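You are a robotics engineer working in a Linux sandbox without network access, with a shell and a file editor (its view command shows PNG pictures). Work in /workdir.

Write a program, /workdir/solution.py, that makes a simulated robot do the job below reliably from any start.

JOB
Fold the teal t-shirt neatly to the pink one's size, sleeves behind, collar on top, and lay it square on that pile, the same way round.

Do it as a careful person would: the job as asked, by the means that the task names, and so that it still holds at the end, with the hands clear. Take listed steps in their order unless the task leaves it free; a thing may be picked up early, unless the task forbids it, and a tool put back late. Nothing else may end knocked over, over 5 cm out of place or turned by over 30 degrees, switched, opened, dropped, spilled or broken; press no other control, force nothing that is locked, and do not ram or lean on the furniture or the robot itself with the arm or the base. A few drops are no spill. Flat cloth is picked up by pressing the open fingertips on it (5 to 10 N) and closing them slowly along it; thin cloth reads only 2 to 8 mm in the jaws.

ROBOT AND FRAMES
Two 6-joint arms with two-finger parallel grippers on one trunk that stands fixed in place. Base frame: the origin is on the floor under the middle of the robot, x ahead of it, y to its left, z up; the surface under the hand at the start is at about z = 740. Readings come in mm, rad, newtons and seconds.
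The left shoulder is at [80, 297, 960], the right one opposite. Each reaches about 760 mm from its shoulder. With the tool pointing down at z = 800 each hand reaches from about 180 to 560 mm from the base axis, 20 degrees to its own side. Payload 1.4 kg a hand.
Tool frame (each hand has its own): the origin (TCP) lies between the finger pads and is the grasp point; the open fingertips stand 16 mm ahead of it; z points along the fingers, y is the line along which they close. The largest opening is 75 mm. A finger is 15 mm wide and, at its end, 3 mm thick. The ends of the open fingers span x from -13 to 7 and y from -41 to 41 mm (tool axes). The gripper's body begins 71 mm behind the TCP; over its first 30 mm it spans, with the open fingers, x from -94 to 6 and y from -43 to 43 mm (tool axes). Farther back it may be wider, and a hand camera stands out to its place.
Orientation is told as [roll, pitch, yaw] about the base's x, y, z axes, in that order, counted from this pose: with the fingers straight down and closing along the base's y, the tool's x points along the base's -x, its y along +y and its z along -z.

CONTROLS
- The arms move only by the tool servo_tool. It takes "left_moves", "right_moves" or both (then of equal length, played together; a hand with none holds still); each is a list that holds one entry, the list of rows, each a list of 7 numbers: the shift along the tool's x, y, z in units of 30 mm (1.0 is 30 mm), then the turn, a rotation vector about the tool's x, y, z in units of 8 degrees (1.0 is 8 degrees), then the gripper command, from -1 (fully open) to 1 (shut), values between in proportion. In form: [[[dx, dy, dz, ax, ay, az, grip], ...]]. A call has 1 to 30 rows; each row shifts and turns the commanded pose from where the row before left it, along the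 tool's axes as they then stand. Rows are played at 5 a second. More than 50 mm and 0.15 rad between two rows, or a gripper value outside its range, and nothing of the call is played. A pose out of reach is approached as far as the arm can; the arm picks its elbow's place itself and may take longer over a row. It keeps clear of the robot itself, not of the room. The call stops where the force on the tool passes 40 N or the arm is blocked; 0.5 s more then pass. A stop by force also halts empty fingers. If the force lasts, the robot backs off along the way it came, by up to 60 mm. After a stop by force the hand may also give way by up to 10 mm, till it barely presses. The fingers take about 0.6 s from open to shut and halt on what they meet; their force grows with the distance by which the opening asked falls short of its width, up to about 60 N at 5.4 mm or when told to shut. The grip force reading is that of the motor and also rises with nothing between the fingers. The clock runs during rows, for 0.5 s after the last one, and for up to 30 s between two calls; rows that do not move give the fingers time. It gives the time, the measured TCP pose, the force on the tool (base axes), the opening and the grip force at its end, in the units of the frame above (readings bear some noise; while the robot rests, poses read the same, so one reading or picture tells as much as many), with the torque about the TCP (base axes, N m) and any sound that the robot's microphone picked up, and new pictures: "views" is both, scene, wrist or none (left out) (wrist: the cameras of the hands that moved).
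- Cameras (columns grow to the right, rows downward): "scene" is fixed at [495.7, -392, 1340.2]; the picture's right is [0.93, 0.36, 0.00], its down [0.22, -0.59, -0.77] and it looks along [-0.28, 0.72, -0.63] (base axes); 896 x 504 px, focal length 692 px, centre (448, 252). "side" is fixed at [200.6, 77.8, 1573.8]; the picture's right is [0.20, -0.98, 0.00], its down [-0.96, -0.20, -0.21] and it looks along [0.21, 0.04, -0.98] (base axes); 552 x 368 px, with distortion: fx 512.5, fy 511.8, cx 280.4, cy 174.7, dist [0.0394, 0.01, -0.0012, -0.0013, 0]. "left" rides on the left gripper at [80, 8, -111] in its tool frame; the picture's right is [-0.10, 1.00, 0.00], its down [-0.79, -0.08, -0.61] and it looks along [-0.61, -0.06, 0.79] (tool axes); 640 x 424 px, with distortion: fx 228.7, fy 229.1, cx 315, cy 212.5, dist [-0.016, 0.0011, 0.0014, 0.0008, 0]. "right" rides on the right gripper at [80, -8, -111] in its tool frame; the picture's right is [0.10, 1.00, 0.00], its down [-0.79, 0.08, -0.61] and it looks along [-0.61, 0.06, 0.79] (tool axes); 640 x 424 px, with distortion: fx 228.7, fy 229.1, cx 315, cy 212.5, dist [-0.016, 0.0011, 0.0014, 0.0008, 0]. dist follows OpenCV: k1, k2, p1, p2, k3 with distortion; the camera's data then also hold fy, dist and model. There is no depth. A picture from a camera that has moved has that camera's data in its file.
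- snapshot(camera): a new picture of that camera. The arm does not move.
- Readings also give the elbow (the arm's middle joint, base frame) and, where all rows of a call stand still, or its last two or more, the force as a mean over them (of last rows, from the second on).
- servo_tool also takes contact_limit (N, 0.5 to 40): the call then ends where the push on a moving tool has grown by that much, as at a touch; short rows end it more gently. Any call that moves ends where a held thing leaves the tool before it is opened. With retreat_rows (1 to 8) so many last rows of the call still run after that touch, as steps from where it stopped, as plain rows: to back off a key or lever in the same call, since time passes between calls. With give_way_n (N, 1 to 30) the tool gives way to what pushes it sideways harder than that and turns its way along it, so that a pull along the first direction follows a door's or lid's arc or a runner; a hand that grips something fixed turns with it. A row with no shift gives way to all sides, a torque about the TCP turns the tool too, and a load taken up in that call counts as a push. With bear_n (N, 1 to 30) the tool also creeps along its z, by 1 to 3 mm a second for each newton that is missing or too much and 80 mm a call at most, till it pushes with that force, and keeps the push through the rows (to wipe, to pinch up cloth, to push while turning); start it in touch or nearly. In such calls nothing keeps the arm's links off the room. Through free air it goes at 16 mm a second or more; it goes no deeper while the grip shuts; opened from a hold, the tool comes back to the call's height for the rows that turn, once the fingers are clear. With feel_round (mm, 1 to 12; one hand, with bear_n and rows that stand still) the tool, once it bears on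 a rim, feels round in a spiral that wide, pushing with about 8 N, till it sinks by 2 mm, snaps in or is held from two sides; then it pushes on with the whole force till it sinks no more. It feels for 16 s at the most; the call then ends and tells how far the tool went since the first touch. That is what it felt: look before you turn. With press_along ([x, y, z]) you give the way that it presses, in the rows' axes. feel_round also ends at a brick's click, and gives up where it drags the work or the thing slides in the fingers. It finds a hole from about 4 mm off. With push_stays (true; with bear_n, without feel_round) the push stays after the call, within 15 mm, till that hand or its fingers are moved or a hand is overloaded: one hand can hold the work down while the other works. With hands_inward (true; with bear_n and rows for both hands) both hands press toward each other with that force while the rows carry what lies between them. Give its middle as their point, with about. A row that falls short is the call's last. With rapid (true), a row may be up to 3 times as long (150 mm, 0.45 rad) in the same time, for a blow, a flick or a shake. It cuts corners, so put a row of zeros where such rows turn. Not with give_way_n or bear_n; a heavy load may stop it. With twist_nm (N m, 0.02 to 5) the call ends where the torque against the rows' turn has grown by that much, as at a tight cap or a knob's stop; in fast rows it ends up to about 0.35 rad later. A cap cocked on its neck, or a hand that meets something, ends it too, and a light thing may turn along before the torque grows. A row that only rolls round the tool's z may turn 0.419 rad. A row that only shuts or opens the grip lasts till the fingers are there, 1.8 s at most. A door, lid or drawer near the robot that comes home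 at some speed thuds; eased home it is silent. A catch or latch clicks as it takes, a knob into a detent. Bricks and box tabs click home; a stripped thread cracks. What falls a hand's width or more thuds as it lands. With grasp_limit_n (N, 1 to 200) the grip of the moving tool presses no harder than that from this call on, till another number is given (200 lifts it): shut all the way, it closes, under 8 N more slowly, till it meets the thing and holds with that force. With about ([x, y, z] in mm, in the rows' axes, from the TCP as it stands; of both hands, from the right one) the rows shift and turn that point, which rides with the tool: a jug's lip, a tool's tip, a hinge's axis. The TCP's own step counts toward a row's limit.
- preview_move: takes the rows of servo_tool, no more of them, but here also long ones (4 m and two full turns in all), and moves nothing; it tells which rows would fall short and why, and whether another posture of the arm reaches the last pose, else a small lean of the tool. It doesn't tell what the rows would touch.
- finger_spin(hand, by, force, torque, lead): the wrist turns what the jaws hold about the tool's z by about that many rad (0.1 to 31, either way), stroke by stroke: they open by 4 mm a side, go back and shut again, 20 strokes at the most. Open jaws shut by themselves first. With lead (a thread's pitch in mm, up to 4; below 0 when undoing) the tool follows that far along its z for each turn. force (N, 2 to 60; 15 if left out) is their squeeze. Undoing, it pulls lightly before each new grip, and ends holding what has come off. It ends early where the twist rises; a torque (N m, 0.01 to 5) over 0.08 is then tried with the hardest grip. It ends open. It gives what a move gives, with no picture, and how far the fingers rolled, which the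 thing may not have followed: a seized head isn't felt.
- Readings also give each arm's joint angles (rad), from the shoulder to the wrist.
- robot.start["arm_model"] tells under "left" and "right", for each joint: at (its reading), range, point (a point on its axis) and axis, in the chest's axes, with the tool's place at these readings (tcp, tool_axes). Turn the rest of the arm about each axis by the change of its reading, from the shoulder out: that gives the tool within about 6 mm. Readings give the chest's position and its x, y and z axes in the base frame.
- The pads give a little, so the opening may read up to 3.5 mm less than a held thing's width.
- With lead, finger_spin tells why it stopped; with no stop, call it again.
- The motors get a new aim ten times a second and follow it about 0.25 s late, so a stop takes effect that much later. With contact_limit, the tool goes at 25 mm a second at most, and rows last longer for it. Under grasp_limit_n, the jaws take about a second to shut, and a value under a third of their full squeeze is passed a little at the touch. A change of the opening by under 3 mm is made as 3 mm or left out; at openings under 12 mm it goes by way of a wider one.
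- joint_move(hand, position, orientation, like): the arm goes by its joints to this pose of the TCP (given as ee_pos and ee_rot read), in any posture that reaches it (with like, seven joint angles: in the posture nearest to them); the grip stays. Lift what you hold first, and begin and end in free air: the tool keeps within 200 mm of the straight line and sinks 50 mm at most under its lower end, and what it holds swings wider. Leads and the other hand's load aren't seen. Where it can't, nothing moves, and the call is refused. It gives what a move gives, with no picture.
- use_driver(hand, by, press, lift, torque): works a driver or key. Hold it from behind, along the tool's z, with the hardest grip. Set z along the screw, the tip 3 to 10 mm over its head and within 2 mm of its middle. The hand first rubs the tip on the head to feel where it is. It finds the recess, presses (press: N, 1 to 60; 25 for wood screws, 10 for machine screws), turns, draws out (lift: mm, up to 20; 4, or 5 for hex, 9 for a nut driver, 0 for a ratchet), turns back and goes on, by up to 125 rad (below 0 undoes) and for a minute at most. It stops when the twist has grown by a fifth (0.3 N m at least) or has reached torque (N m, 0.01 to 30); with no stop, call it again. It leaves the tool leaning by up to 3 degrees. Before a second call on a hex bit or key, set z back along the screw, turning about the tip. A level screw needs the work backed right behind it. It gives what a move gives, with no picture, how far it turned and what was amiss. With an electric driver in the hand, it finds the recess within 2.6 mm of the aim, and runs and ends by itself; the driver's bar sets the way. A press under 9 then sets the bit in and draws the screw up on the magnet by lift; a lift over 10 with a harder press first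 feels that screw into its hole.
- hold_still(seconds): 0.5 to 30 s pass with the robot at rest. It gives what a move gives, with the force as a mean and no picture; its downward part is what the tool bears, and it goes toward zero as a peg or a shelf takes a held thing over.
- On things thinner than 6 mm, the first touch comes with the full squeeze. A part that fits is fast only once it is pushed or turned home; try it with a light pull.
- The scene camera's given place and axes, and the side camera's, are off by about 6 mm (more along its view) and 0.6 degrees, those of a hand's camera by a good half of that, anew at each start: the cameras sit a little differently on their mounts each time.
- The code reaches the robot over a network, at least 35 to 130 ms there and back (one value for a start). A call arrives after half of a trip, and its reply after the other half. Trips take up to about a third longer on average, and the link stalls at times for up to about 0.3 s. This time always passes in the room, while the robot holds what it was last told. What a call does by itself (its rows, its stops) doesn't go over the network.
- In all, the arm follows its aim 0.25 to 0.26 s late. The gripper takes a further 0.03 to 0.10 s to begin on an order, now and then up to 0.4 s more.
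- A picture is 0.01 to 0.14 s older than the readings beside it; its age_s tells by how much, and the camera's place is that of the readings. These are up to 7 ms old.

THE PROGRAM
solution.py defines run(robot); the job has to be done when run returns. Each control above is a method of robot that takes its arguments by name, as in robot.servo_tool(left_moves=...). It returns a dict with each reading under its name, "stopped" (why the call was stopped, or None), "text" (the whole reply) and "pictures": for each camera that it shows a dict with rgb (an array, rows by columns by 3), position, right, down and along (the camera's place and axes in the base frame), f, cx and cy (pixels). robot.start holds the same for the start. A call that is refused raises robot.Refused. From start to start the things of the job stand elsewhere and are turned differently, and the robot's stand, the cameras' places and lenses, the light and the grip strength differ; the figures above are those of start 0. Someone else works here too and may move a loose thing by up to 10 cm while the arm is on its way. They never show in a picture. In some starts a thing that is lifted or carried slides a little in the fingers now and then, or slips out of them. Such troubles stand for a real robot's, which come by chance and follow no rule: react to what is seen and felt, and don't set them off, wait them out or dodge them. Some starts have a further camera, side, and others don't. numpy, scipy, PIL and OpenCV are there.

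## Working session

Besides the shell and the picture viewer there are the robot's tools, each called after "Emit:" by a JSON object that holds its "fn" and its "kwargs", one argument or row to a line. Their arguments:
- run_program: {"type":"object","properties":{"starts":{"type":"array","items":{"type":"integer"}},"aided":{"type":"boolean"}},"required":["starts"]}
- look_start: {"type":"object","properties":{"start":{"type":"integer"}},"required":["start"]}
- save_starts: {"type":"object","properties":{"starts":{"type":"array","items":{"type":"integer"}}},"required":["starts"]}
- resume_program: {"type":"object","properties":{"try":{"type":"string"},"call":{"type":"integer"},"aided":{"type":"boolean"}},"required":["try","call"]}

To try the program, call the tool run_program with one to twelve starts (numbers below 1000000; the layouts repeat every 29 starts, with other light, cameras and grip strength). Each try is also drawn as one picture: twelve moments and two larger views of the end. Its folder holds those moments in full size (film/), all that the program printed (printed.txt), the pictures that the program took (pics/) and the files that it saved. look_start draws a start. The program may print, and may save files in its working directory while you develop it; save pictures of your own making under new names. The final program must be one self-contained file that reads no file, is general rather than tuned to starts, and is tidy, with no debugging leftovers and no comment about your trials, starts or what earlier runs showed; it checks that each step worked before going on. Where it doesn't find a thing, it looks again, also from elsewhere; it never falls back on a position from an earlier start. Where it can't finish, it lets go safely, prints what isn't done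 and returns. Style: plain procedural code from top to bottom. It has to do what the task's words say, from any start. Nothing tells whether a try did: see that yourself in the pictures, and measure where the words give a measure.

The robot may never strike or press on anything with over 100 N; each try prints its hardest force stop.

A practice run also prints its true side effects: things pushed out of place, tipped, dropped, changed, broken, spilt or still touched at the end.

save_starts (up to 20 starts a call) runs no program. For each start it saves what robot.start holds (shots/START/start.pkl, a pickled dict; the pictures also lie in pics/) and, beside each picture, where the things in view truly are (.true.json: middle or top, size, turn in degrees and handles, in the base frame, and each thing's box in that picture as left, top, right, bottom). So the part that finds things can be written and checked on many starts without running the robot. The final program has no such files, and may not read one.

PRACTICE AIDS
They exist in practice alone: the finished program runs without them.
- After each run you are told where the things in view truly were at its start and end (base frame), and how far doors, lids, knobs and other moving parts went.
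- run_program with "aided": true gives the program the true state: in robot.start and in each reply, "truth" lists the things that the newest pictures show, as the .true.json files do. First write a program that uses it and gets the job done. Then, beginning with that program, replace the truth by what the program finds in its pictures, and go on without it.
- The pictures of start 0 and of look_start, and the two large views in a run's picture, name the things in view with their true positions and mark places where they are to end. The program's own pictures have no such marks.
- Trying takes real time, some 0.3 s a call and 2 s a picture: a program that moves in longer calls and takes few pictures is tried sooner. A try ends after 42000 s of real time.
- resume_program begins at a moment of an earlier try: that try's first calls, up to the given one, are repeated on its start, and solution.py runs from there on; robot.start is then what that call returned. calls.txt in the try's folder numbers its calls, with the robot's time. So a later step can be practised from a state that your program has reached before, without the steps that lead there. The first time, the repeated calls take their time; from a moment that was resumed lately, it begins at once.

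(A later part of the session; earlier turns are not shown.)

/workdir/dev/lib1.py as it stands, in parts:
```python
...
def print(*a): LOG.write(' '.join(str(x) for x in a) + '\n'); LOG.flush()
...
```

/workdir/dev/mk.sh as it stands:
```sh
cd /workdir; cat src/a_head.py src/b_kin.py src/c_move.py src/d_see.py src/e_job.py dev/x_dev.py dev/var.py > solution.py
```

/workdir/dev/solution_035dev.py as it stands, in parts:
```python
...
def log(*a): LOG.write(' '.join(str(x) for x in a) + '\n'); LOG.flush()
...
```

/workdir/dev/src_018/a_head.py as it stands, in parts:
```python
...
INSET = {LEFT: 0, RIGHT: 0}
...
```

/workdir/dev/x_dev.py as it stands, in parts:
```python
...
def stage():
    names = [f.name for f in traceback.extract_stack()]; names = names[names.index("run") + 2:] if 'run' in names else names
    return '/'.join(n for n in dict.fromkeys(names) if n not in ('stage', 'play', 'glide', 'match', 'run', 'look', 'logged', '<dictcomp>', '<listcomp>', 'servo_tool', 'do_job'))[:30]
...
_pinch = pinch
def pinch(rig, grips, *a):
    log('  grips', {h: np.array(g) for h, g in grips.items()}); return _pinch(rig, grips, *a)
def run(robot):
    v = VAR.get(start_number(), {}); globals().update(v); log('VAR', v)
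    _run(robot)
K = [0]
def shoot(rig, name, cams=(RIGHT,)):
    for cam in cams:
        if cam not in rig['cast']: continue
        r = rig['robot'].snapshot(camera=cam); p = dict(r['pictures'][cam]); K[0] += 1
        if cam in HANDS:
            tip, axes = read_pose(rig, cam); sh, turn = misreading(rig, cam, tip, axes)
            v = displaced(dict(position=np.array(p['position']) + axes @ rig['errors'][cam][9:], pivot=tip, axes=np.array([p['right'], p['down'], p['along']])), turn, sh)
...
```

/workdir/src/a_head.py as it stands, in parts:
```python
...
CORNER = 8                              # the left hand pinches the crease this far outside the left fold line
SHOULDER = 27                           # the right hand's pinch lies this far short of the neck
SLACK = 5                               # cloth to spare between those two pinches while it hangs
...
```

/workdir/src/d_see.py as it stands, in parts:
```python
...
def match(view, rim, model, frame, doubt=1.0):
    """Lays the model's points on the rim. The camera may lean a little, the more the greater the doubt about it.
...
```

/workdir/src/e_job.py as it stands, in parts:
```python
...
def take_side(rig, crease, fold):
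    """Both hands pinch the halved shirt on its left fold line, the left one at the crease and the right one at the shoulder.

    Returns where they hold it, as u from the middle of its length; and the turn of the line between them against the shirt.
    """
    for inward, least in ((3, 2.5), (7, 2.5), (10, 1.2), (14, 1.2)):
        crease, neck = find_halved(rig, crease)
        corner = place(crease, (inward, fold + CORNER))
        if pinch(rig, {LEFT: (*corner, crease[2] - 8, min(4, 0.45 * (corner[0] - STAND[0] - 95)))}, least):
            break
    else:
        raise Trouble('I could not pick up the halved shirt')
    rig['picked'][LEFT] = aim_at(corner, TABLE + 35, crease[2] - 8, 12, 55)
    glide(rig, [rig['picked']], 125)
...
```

View /tmp/a.png

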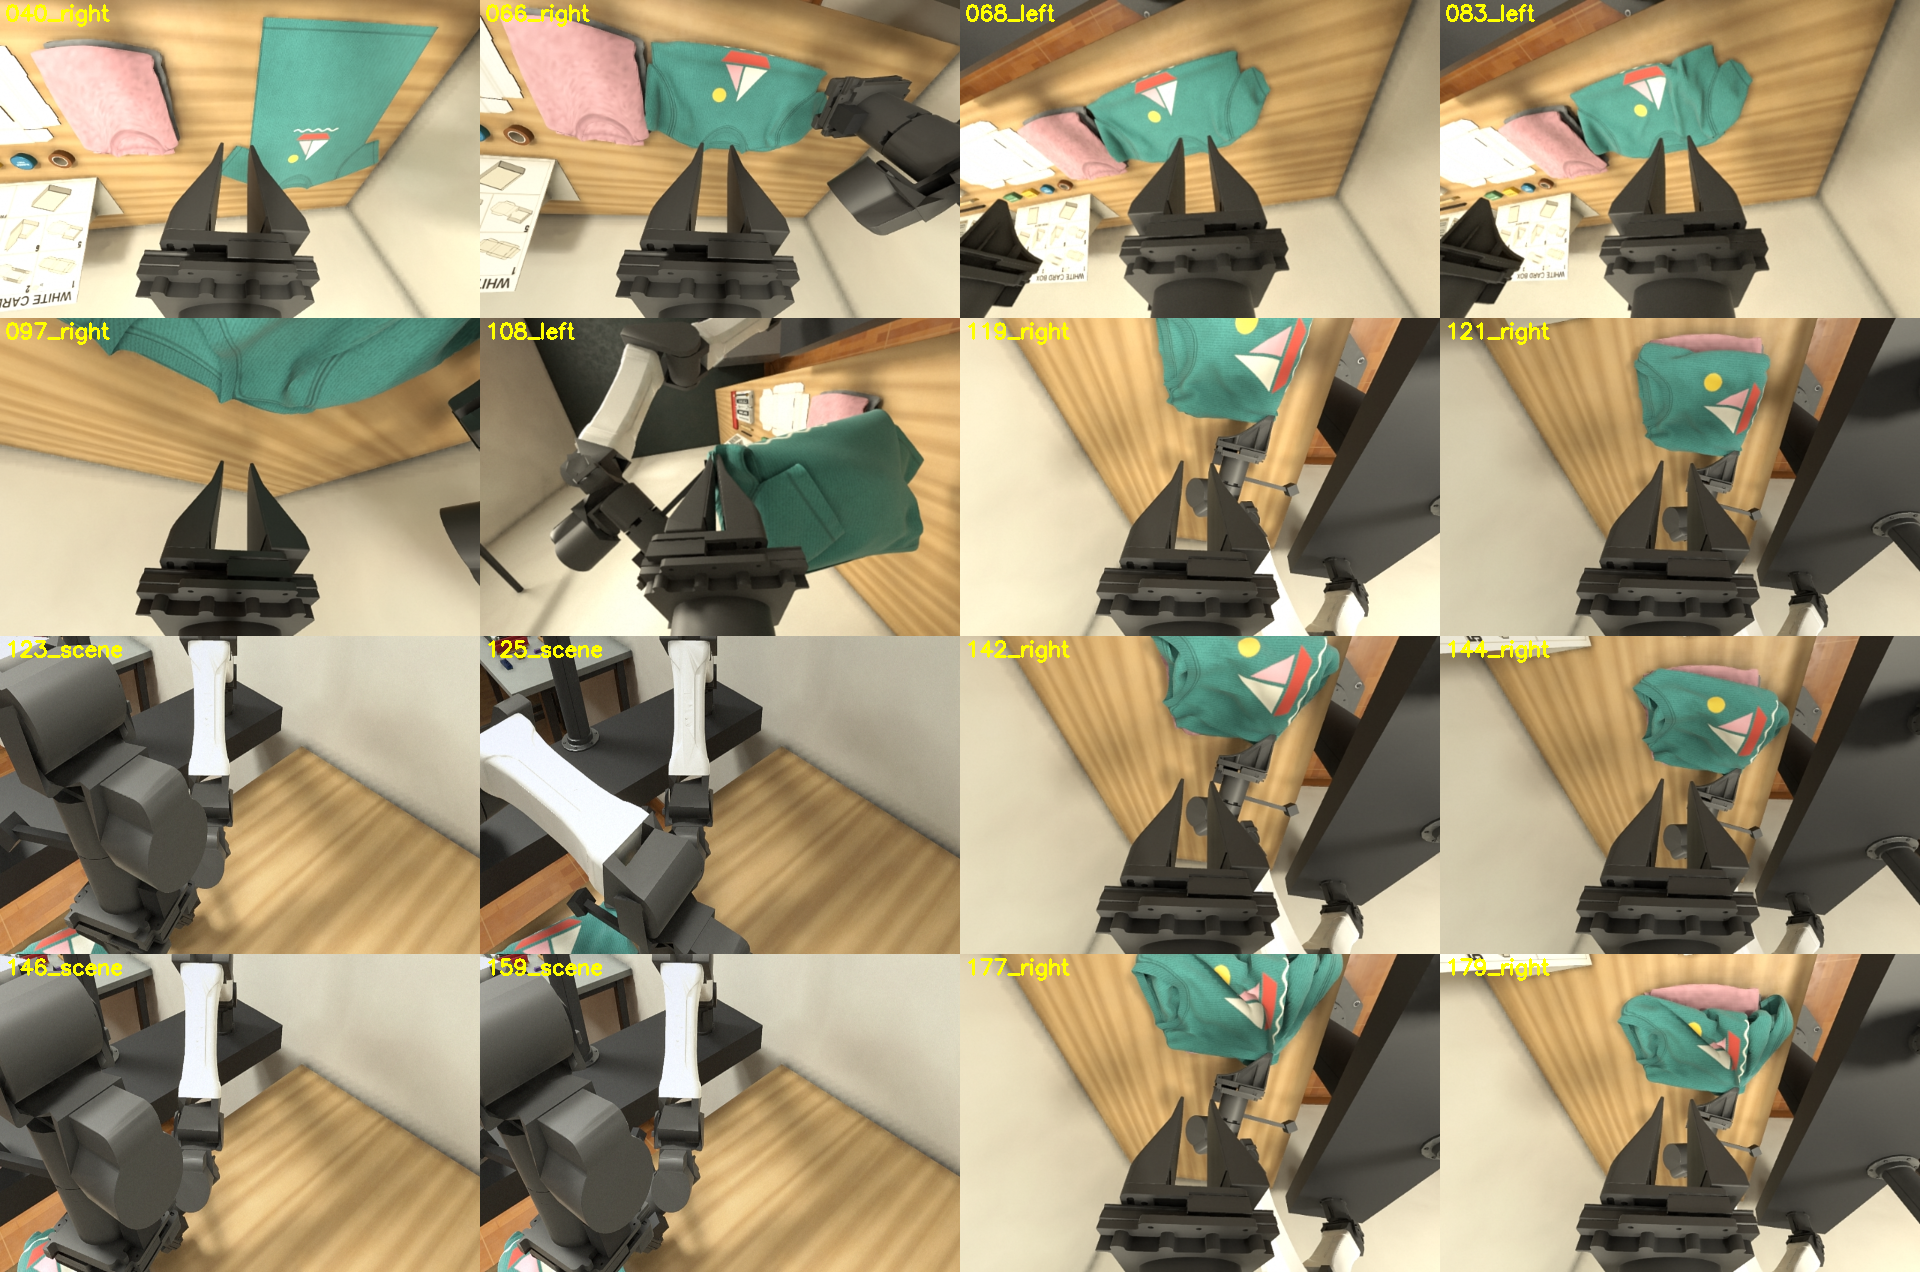

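```bash
cd /workdir; cat > dev/pinches.py <<'E'
import glob,re,sys
for b in sys.argv[1:]:
  for d in sorted(glob.glob('runs/%s_start*'%b)):
    try: L=open(d+'/log.txt').read().split('\n')
    except: continue
    out=[]
    for i,l in enumerate(L):
        m=re.match(r'\s*\d+ (\S*pinch/shift?|\S*retake/pinch/shi\S*)\s+t=\S+ (\w) .* w (\S+)',l)
        if m and float(m.group(3))<15: out.append('%s:%s%s'%({'take_m':'M','take_s':'S','lay_on':'R'}[m.group(1)[:6]],m.group(2),m.group(3)))
    ins=[re.sub(r'.*inspect ','',l).split(']')[0].replace(', ',' ') for l in L if '= inspect' in l]
    print(d[5:],'L%d'%(int(d.split('start')[1])%29),' '.join(out),'|',len(ins)-1)
E
python3 dev/pinches.py 035 040 041 043; for s in 283 291 292 294 296; do echo $s; ls runs/047_start$s/pics | grep png | tail -n +24 | sed 's/.png//' | tr '\n' ' '; echo; done
```

```text
035_start147 L2 M:l3.4 M:r3.4 S:l0.0 S:l0.0 S:l1.7 S:r4.8 R:r4.9 R:r6.3 | 2
035_start150 L5 M:l3.2 M:r3.6 S:l4.8 S:r5.3 | 1
035_start151 L6 M:l3.2 M:r3.2 S:l5.4 S:r5.1 R:r4.8 R:r5.1 | 2
035_start153 L8 M:l3.4 M:r3.5 S:l3.8 S:r4.8 R:r6.1 R:r4.6 | 2
035_start154 L9 M:l3.4 M:r3.4 S:l4.9 S:r5.2 | 1
035_start156 L11 M:l3.4 M:r3.4 S:l2.2 S:r4.3 | 1
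035_start157 L12 M:l3.2 M:r3.7 S:l2.6 S:r4.9 | 1
035_start159 L14 M:l3.4 M:r3.5 S:l4.8 S:r4.0 | 1
035_start160 L15 M:l3.2 M:r3.2 S:l3.8 S:r5.2 | 1
035_start162 L17 M:l3.2 M:r3.4 S:l3.4 S:r5.0 | 1
035_start163 L18 M:l3.6 M:r3.4 S:l3.8 S:r6.3 | 1
035_start181 L7 M:l4.0 M:r3.8 S:l4.2 S:r5.0 | 1
040_start182 L8  | -1
040_start193 L19  | -1
040_start194 L20 M:l3.2 M:r3.4 S:l4.1 S:r5.4 | 1
040_start196 L22  | -1
040_start197 L23  | -1
040_start198 L24 M:l3.3 M:r3.9 S:l5.4 S:r5.1 | 1
040_start200 L26 M:l3.6 M:r3.2 S:l5.0 S:r5.4 | 1
040_start201 L27  | -1
040_start204 L1 M:l3.1 M:r3.1 S:l5.6 S:r5.3 R:r4.7 | 2
040_start205 L2  | -1
040_start209 L6 M:l3.2 M:r3.2 S:l4.2 S:r4.4 R:r7.0 | 2
040_start215 L12 M:l3.4 M:r3.6 S:l4.5 S:r3.9 | 1
041_start233 L1 M:l4.0 M:r3.3 S:l4.0 S:r4.3 R:r5.9 R:r5.6 | 3
041_start234 L2 M:l4.0 M:r3.0 S:l4.0 S:r5.6 | 1
041_start238 L6 M:l3.2 M:r3.5 S:l6.4 S:r4.2 R:r4.8 R:r4.5 | 3
041_start240 L8 M:l3.3 M:r2.9 S:l3.3 S:r5.3 | 1
041_start244 L12 M:l3.1 M:r3.1 S:l5.1 S:r5.4 | 1
041_start245 L13 M:l3.2 M:r3.2 S:l4.2 S:r5.5 | 1
041_start251 L19 M:l4.0 M:r3.2 S:l0.0 S:l1.8 S:l3.2 S:r5.4 | 1
041_start252 L20 M:l4.0 M:r3.6 S:l3.2 S:r5.2 | 1
041_start254 L22 M:l3.4 M:r3.3 S:l4.8 S:r5.5 R:r5.2 | 2
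041_start255 L23 M:l3.2 M:r3.2 S:l5.3 S:r5.1 | 1
041_start258 L26 M:l3.6 M:r3.6 S:l3.2 S:r5.1 | 1
041_start259 L27 M:l3.2 M:r4.0 S:l4.2 S:r5.0 R:r5.2 | 2
043_start262 L1 M:l3.1 M:r3.3 S:l3.1 S:r4.6 | 1
043_start263 L2 M:l3.1 M:r3.4 S:l3.1 S:r5.1 | 1
043_start264 L3 M:l3.1 M:r3.1 S:l4.3 S:r5.0 | 1
043_start267 L6 M:l3.2 M:r3.1 S:l3.4 S:r5.4 R:r4.9 | 2
043_start269 L8 M:l3.3 M:r3.3 S:l5.2 S:r5.2 | 1
043_start274 L13 M:l2.9 M:r3.2 S:l2.9 S:r5.0 | 1
043_start278 L17 M:l3.2 M:r4.0 S:l4.0 S:r6.1 | 1
043_start280 L19 M:l3.8 M:r3.4 S:l3.0 S:r4.6 | 1
043_start281 L20 M:l3.1 M:r3.9 S:l5.2 S:r5.7 | 1
043_start283 L22  | -1
043_start286 L25 M:l3.6 M:r3.1 S:l4.2 S:r5.0 | 1
043_start288 L27 M:l2.9 M:r3.1 S:l3.4 S:r5.3 | 1
283
046_scene 048_scene 067_right 070_left 071_scene 073_scene 085_left 086_scene 088_scene 099_right 100_scene 102_scene 110_left 120_right 122_right 125_scene 127_scene 144_right 146_right 158_right 160_right 
291
046_scene 048_scene 067_right 069_left 070_scene 072_scene 083_right 084_scene 086_scene 098_right 099_scene 101_scene 109_left 120_right 122_right 134_right 136_right 
292
046_scene 048_scene 067_right 070_left 071_scene 073_scene 084_right 085_scene 087_scene 099_right 100_scene 102_scene 110_left 120_right 122_right 135_right 137_right 
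294
046_scene 048_scene 067_right 069_left 070_scene 072_scene 083_right 084_scene 086_scene 095_left 105_right 107_right 109_scene 111_scene 128_right 130_right 142_right 144_right 
296
046_scene 048_scene 067_right 069_left 070_scene 072_scene 083_right 084_scene 086_scene 095_left 105_right 107_right 109_scene 111_scene 128_right 130_right 142_right 144_right 
```

```bash
cd /workdir; grep -n -A22 "find_halved (" runs/041_start251/log.txt | cut -c1-150 | head -75; echo; grep -A28 "find_halved (" runs/043_start280/log.txt | cut -c1-150
```

```text
68:  = find_halved (array([276.2,  17.3,   7.7]), array([500.4,  48.8,   8. ])) 
69-  grips {'left': array([264.4, 126.8,  -0.3,   4. ])}
70- 57 take_side/pinch            t=98.9 l [266.3 126.  781.4] [-3. -6. -1.] F [-0. -1.  2.] w 42.1 0.2  wall 1843
71-    stirred [0, 0, 0]
72- 59 take_side/pinch            t=100.1 l [263.5 127.4 755.9] [-3. -5. -1.] F [0. 1. 0.] w 42.1 0.1  wall 1864
73- 60 take_side/pinch/bear       t=101.4 l [264.7 126.2 747.5] [-3. -6. -1.] F [0. 0. 1.] w 42.1 0.1  wall 1929
74-   !! left hand out of reach, approached as far as the arm can: row 4 (row 4: the arm would meet the robot's body; short by 0.0 mm and 0.0 rad)
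75- 61 take_side/pinch/bear       t=102.2 l [262.8 127.7 746.4] [-3. -6. -1.] F [ 0. -0. -0.] w 37.1 0.1  wall 1949
76-   !! left hand out of reach, approached as far as the arm can: row 1 (row 1: the arm would meet the robot's body; short by 1.0 mm and 0.0 rad)
77- 62 take_side/pinch/set_fingers t=107.9 l [260.8 129.4 744.6] [-3. -6. -1.] F [ 0. -1. -0.] w 1.4 0.0  wall 2233
78- 63 take_side/pinch/shift      t=109.3 l [259.8 131.2 790.9] [-3. -6. -0.] F [ 1. -2. -3.] w 0.0 40.0  wall 2295
79- 64 take_side/pinch            t=110.5 l [266.1 125.1 764.5] [-3. -6. -1.] F [ 3. -2.  0.] w 0.0 40.8  wall 2297
80- 65 take_side/pinch/set_fingers t=111.7 l [265.8 125.4 764.4] [-3. -6. -1.] F [-0.  0.  1.] w 22.0 0.0  wall 2309
81- 66 take_side/pinch/shift      t=113.2 l [265.2 127.  850.4] [-3. -6. -1.] F [ 2.  0. -2.] w 22.0 0.0  wall 2313
82- 67 take_side/find_halved      t=114.9 l [ 286.1  127.5 1000.8] [ -2.  -3. -12.] F [ 2. -2.  1.] w 22.0 0.1  wall 2316
83- 67 take_side/find_halved      t=114.9 r [ 328.4 -221.2  980.6] [ 2. -1. 18.] F [-1. -1.  1.] w 22.3 0.1  wall 2316
84-  = search_print (array([ 21.7, -19. ,   7.7]), np.float32(0.9540977)) 
85-    match take_side/find_halved frame [275.4  24.1   7.9] moved [-6.   8.   0.2] lean [-0. -0.  0.] met 0.75 581
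86:  = find_halved (array([276.6,  15.4,   7.9]), array([501.4,  45.7,   7.7])) 
87-  grips {'left': array([268.3, 125.3,  -0.1,   4. ])}
88- 70 take_side/pinch            t=117.3 l [267.1 123.7 782.3] [-4. -6. -1.] F [ 0. -0.  2.] w 42.1 0.1  wall 2323
89-    stirred [0, 0, 0]
90- 72 take_side/pinch            t=118.5 l [267.7 125.2 755.2] [-3. -6. -1.] F [-3.  2.  2.] w 42.1 0.1  wall 2350
91- 73 take_side/pinch/bear       t=119.8 l [268.4 124.9 747.1] [-3. -6. -0.] F [-0. -1.  2.] w 42.1 0.0  wall 2433
92-   !! left hand out of reach, approached as far as the arm can: row 4 (row 4: the arm would meet the robot's body; short by 0.0 mm and 0.0 rad)
93- 74 take_side/pinch/bear       t=121.1 l [268.6 125.5 746.2] [-3. -6. -0.] F [-1.  0.  3.] w 37.1 0.3  wall 2504
94-   !! left hand out of reach, approached as far as the arm can: row 1 (row 1: the arm would meet the robot's body; short by 1.0 mm and 0.0 rad)
95- 75 take_side/pinch/set_fingers t=126.9 l [267.2 127.1 744.8] [-3. -6. -1.] F [-1. -0.  0.] w 2.9 5.6  wall 2760
96- 76 take_side/pinch/shift      t=128.2 l [266.4 128.2 790.2] [-3. -6. -1.] F [ 1. -1. -2.] w 1.8 52.1  wall 2817
97- 77 take_side/pinch            t=129.4 l [269.3 125.5 765.8] [-3. -6. -1.] F [-1.  1.  1.] w 1.8 51.8  wall 2863
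98- 78 take_side/pinch/set_fingers t=130.5 l [268.4 126.2 764.3] [-3. -6. -1.] F [ 0. -1.  0.] w 22.0 0.0  wall 2903
99- 79 take_side/pinch/shift      t=132.1 l [268.6 127.5 850.5] [-3. -6. -0.] F [-0. -0. -2.] w 22.0 0.1  wall 2926
100- 80 take_side/find_halved      t=133.6 l [ 284.4  129.7 1001. ] [ -3.  -3. -12.] F [-1.  1. -1.] w 22.0 0.0  wall 2928
101- 80 take_side/find_halved      t=133.6 r [ 330.3 -220.1  980.7] [ 2. -1. 18.] F [-1. -0. -1.] w 22.3 0.1  wall 2928
102-  = search_print (array([13.7, -1.1,  6.9]), np.float32(0.94538337)) 
103-    match take_side/find_halved frame [266.2  29.5   7.5] moved [-7.5 -1.   0.6] lean [ 0. -0. -0.] met 0.55 577
104:  = find_halved (array([266.2,  29.5,   7.5]), array([494.1,  57.3,   6.9])) 
105-  grips {'left': array([261.7, 139.9,  -0.5,   4. ])}
106- 83 take_side/pinch            t=136.0 l [261.  136.9 781.8] [-3. -6. -1.] F [ 2. -1. -0.] w 41.8 0.0  wall 2935
107-    stirred [0, 0, 0]
108- 85 take_side/pinch            t=137.2 l [261.6 140.9 755.6] [-3. -6. -1.] F [-1.  0.  1.] w 41.8 0.1  wall 2954
109- 86 take_side/pinch/bear       t=138.6 l [260.6 141.1 746.6] [-3. -6. -1.] F [ 1. -2. -0.] w 41.8 0.1  wall 2993
110-   !! left hand out of reach, approached as far as the arm can: row 4 (row 4: the arm would meet the robot's body; short by 0.0 mm and 0.0 rad)
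111- 87 take_side/pinch/bear       t=139.8 l [259.6 142.6 745.6] [-3. -6. -1.] F [ 1. -1.  1.] w 36.7 0.1  wall 3040
112-   !! left hand out of reach, approached as far as the arm can: row 1 (row 1: the arm would meet the robot's body; short by 1.0 mm and 0.0 rad)
113- 88 take_side/pinch/set_fingers t=141.6 l [260.5 142.8 745.5] [-3. -6. -1.] F [ 1. -0.  2.] w 3.2 51.6  wall 3101
114- 89 take_side/pinch/shift      t=142.9 l [260.2 144.2 790.7] [-3. -6. -1.] F [-0. -0. -1.] w 3.2 51.9  wall 3158
115- 90 take_side                  t=144.9 l [262.  143.2 776.4] [-39.  -0.   7.] F [ 1.  0. -1.] w 3.2 51.7  wall 3223
116- 91 take_side                  t=147.1 r [461.9  51.1 910. ] [  3. -31.  30.] F [-5. -5. -2.] w 22.3 0.1  wall 3278
117- 92 take_side                  t=148.5 r [462.8 126.6 852.8] [  3. -32.  30.] F [ 1. -0. -0.] w 22.3 0.1  wall 3316
118-    match take_side frame [500.6  61.7   8.9] moved [ 8.2 -9.5  6. ] lean [-0. -0.  0.] met 0.81 553
119-  grips {'right': array([460.5, 159.3,  32.5,  31. ])}
120- 95 take_side/pinch            t=150.1 r [461.2 158.6 781.5] [  3. -31.  30.] F [ 2.  4. -0.] w 42.5 0.1  wall 3363
121-    stirred [0, 0, 0]
122- 97 take_side/pinch            t=151.3 r [458.  159.3 755.7] [  3. -31.  30.] F [-3. -5.  1.] w 42.5 0.0  wall 3393
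123- 98 take_side/pinch/bear       t=153.4 r [458.8 161.7 748. ] [  4. -33.  30.] F [5. 7. 3.] w 42.5 0.1  wall 3447
124- 99 take_side/pinch/bear       t=156.3 r [460.4 160.2 747.7] [  6. -38.  28.] F [4. 6. 5.] w 5.4 34.3  wall 3539
125-100 take_side/pinch/set_fingers t=157.2 r [459.8 160.2 746.6] [  6. -38.  28.] F [1. 1. 6.] w 5.4 35.0  wall 3566
126-101 take_side/pinch/shift      t=158.6 r [443.4 139.6 760. ] [  0. -24.  31.] F [-1. -1.  0.] w 5.4 33.6  wall 3606

  = find_halved (array([297.6,  18.9,   1.4]), array([519.2,  26.6,   2. ])) 
  grips {'left': array([297.9, 129.2,  -6.6,   4. ])}
 58 take_side/pinch            t=98.9 l [296.8 131.4 782.2] [-3. -6. -7.] F [-0.  1.  1.] w 41.8 0.1  wall 1127
    stirred [0, 0, 0]
 60 take_side/pinch            t=100.2 l [297.  130.1 755. ] [-3. -6. -7.] F [-3.  1.  2.] w 41.8 0.0  wall 1142
 61 take_side/pinch/bear       t=102.5 l [296.1 130.6 742.2] [-3. -6. -6.] F [0. 0. 7.] w 41.8 0.6  wall 1208
 62 take_side/pinch/bear       t=110.5 l [296.3 131.2 741.7] [-3. -7. -6.] F [ 1. -1.  9.] w 3.4 14.4  wall 1481
 63 take_side/pinch/set_fingers t=111.5 l [296.2 131.2 741.6] [-3. -7. -6.] F [0. 0. 9.] w 3.4 14.6  wall 1520
 64 take_side/pinch/shift      t=112.7 l [288.3 137.  777.9] [-2. -5. -7.] F [ 1. -1. -1.] w 3.0 13.6  wall 1558
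 65 take_side                  t=115.1 l [298.8 129.9 777.4] [-57. -10.   3.] F [-1. -0.  2.] w 3.0 12.4  wall 1618
 66 take_side                  t=117.3 r [497.4  21.6 914.3] [  3. -32.  24.] F [-2. -1. -0.] w 22.0 0.0  wall 1681
 67 take_side                  t=118.7 r [494.7 101.  852.3] [  3. -33.  25.] F [-6. -5. -1.] w 22.0 0.0  wall 1724
    match take_side frame [524.7  32.2  -4.2] moved [ 6.  -8.4 -2.2] lean [-0. -0.  0.] met 0.61 532
  grips {'right': array([489.2, 142.2,  26.4,  32. ])}
 70 take_side/pinch            t=120.5 r [489.2 141.2 780.3] [  3. -32.  25.] F [-2. -2. -1.] w 42.2 0.1  wall 1773
    stirred [0, 0, 0]
 72 take_side/pinch            t=121.8 r [489.5 142.7 754. ] [  3. -32.  24.] F [-5. -7.  1.] w 42.2 0.1  wall 1807
 73 take_side/pinch/bear       t=124.0 r [489.6 142.7 746.2] [  3. -34.  24.] F [2. 2. 4.] w 42.2 0.0  wall 1865
 74 take_side/pinch/bear       t=126.8 r [490.5 141.  745.2] [  6. -39.  22.] F [-3. -3.  6.] w 4.6 51.9  wall 1940
 75 take_side/pinch/set_fingers t=127.8 r [490.3 141.4 745.5] [  6. -39.  22.] F [-0. -0.  5.] w 4.6 52.7  wall 1967
 76 take_side/pinch/shift      t=129.1 r [473.6 122.8 758.1] [ -0. -26.  26.] F [-2. -2. -1.] w 4.6 51.7  wall 2005
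  = take_side ({'left': np.float64(-107.79404246419028), 'right': np.float64(78.97074400451731)}, np.float64(2.459839217871141)) 
  = widest_swing -87.0 [-28, -28, -30, -30, -30, -26, -28, 0, 0] draw () trim [-2.1  0.   0. ]
 77 lay_on_pile/hang           t=134.1 l [ 279.1   12.2 1172.8] [-79.   1. -18.] F [3. 2. 0.] w 3.0 12.1  wall 2130
 77 lay_on_pile/hang           t=134.1 r [ 467.     9.8 1171.5] [ 24. -50.   1.] F [3. 3. 4.] w 4.6 52.0  wall 2130
    match lay_on_pile/follow_pile frame [ 329.9 -292.1   -9.1] moved [  0.2 -16.6  -1.4] lean [ 0.1  0.  -0.4] met 1.00 275
    match lay_on_pile/follow_pile frame [ 329.8 -292.5   -9.2] moved [ 9.4 52.4 -1.5] lean [ 0.1  0.  -0.3] met 1.00 275
    match lay_on_pile/follow_pile frame [ 330.  -294.   -11.7] moved [ -9.2 -87.8  -4. ] lean [ 0.1  0.  -0.3] met 0.94 275
    match lay_on_pile/follow_pile frame [ 268.  -287.    -5.6] moved [  7.6 -20.9   2. ] lean [ 0.   0.  -0.1] met 0.34 275
```

```bash
cd /workdir; python3 - <<'E'
import cv2,glob,numpy as np
fs='283/070_left 283/073_scene 283/085_left 283/088_scene 298/068_left 298/071_scene 298/083_left 298/086_scene 291/083_right 291/086_scene 291/098_right 291/101_scene 292/084_right 292/087_scene 292/099_right 292/102_scene'.split()
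ims=[]
for f in fs:
    s,n=f.split('/'); im=cv2.imread('runs/047_start%s/pics/%s.png'%(s,n))
    if 'scene' in n: im=im[120:504,100:680]
    if 'left' in n: im=im[20:260,140:500]
    im=cv2.resize(im,(480,318)); cv2.putText(im,f,(5,20),0,0.7,(0,255,255),2); ims.append(im)
cv2.imwrite('/tmp/a.png',np.vstack([np.hstack(ims[i:i+4]) for i in range(0,16,4)]))
E
for s in 283 298 291 292 290; do echo $s $(sed -n 68,100p runs/047_start$s/calls.txt | awk '{printf "%s:%s%s ",$1,$2,($4=="snapshot"?"*":"")}'); done
```

```text
283 68:123.8 69:123.9* 70:124.3* 71:126.4 72:126.4* 73:127.7 74:129.9 75:134.6 76:135.6 77:137.0 78:139.2 79:141.4 80:142.8 81:142.9* 82:143.0* 83:144.5 84:144.6* 85:145.8 86:148.0 87:150.8 88:151.7 89:153.1 90:158.4 91:158.4* 92:161.7 93:165.7 94:169.5 95:170.9 96:172.1 97:173.7 98:176.3 99:176.3* 100:177.7
298 68:107.2 69:107.2* 70:107.6* 71:109.7 72:109.7* 73:110.9 74:113.1 75:116.5 76:117.4 77:118.6 78:121.0 79:123.2 80:124.5 81:124.6* 82:124.9* 83:126.3 84:126.4* 85:127.6 86:129.8 87:132.5 88:133.5 89:134.7 90:139.6 91:139.6* 92:142.4 93:146.7 94:150.5 95:151.9 96:157.7 97:159.2 98:162.0 99:162.1* 100:163.4
291 68:112.1* 69:112.3* 70:113.8 71:113.9* 72:115.2 73:117.4 74:120.2 75:121.2 76:122.6 77:123.9 78:125.5 79:127.5 80:128.6 81:128.7* 82:128.9* 83:130.4 84:130.5* 85:131.9 86:134.1 87:136.9 88:137.9 89:139.3 90:144.6 91:144.7* 92:148.2 93:152.3 94:155.9 95:157.3 96:163.1 97:164.7 98:167.3 99:167.4* 100:169.0
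292 68:115.5* 69:115.7* 70:117.2 71:117.2* 72:118.4 73:120.6 74:123.4 75:124.3 76:125.5 77:126.7 78:127.8 79:129.4 80:130.4 81:130.4* 82:130.6* 83:132.0 84:132.1* 85:133.3 86:135.4 87:138.2 88:139.2 89:140.3 90:145.4 91:145.5* 92:149.0 93:152.9 94:156.7 95:158.1 96:159.2 97:160.8 98:163.6 99:163.7* 100:165.0
290 68:112.2* 69:112.4* 70:113.9 71:114.0* 72:115.2 73:117.4 74:120.3 75:121.3 76:122.7 77:127.4 78:127.5* 79:130.6 80:134.8 81:138.7 82:140.1 83:141.4 84:143.1 85:145.9 86:146.1* 87:147.5 88:147.6* 89:149.3 90:150.5 91:152.1 92:155.0 93:158.3 94:161.1 95:167.8 96:169.6 97:171.4 98:171.5* 99:172.8 100:173.0*
```

View /tmp/a.png

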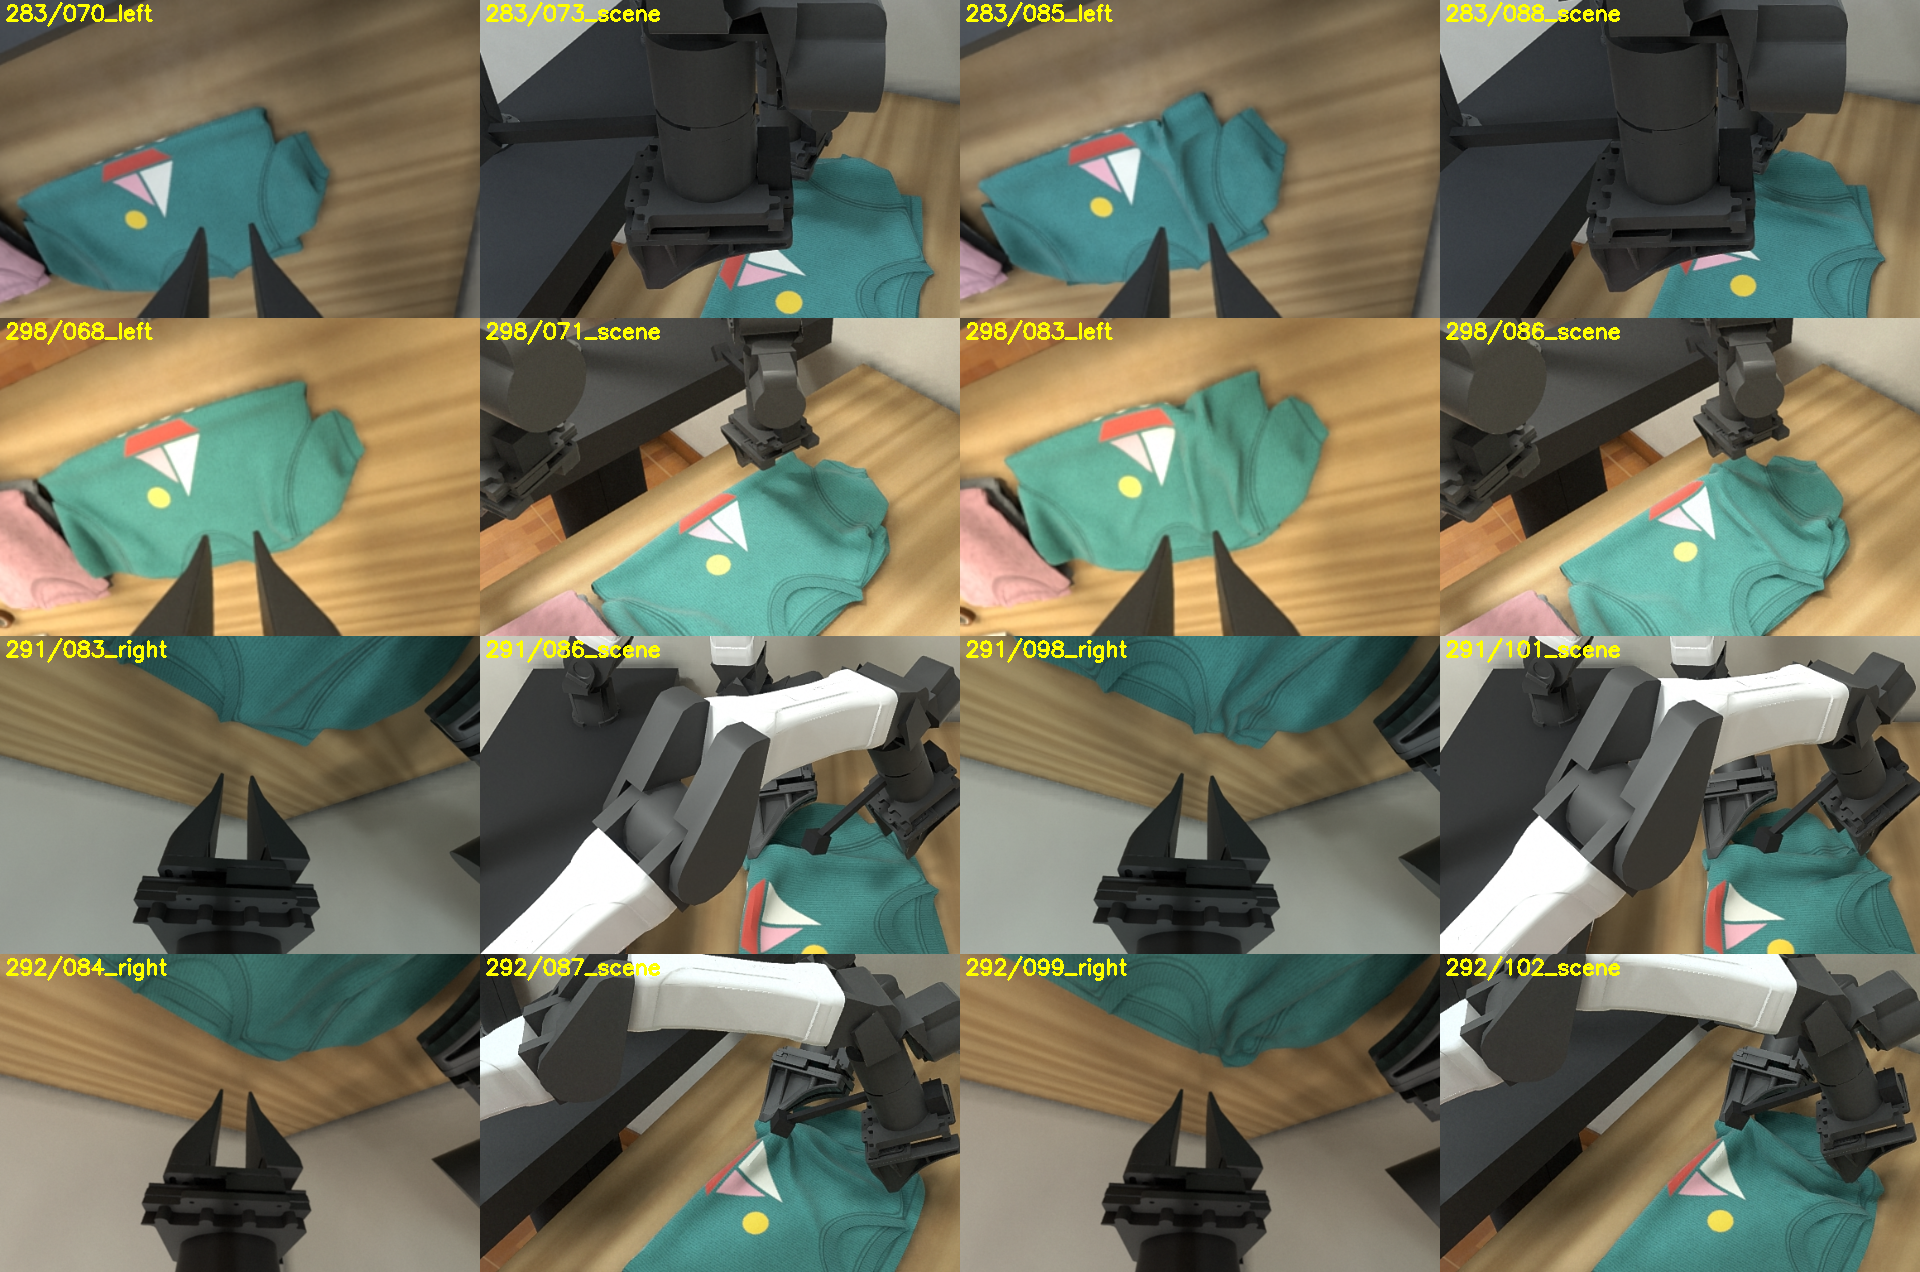

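```bash
cd /workdir; cat dev/var.py; python3 - <<'E'
def sub(p,*pairs):
    s=open(p).read()
    for a,b in pairs:
        assert s.count(a)==1,(p,a,s.count(a)); s=s.replace(a,b)
    open(p,'w').write(s)
sub('src/a_head.py',("SHOULDER = 27 ","INSET = 3                               # and this far in from the crease's edge\nSHOULDER = 27 "))
sub('src/e_job.py',("for inward, least in ((3, 2.5), (7, 2.5), (10, 1.2), (14, 1.2)):","for inward, least in ((INSET, 2.5), (INSET + 4, 2.5), (INSET + 7, 1.2), (INSET + 11, 1.2)):"))
sub('dev/x_dev.py',("""    log('  grips', {h: np.array(g) for h, g in grips.items()}); return _pinch(rig, grips, *a)
""","""    log('  grips', {h: np.array(g) for h, g in grips.items()})
    if len(grips) == 1 and list(grips)[0] in LEAST: a = (LEAST[list(grips)[0]], *a[1:])
    r = _pinch(rig, grips, *a)
    if len(grips) == 1 and not os.environ.get('DRY'): shoot(rig, 'up', list(grips))
    return r
LEAST = {}
_bear = bear
def bear(rig, hand, openings, k):
    _bear(rig, hand, openings, k)
    if 'take_m' not in stage() and not os.environ.get('DRY'): shoot(rig, 'touch' if openings[-1] else 'shut', (hand,))
"""))
E
cat > dev/var.py <<'E'

VAR = {283: dict(LEAST={'left': 1.2}), 298: dict(LEAST={'left': 1.2}), 291: dict(LEAST={'left': 1.2}), 292: dict(LEAST={'left': 1.2, 'right': 1.2}),
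       323: dict(INSET=8), 325: dict(INSET=8)}
E
bash dev/mk.sh; bash dev/dryall.sh 12 | cut -c1-140
```

```text
VAR = {}
12 = widest_swing -87.0 [-30, -30, -30, -30, -30, -26, -28, 0, 0] draw (0,) trim [0. 0. 0.]
```

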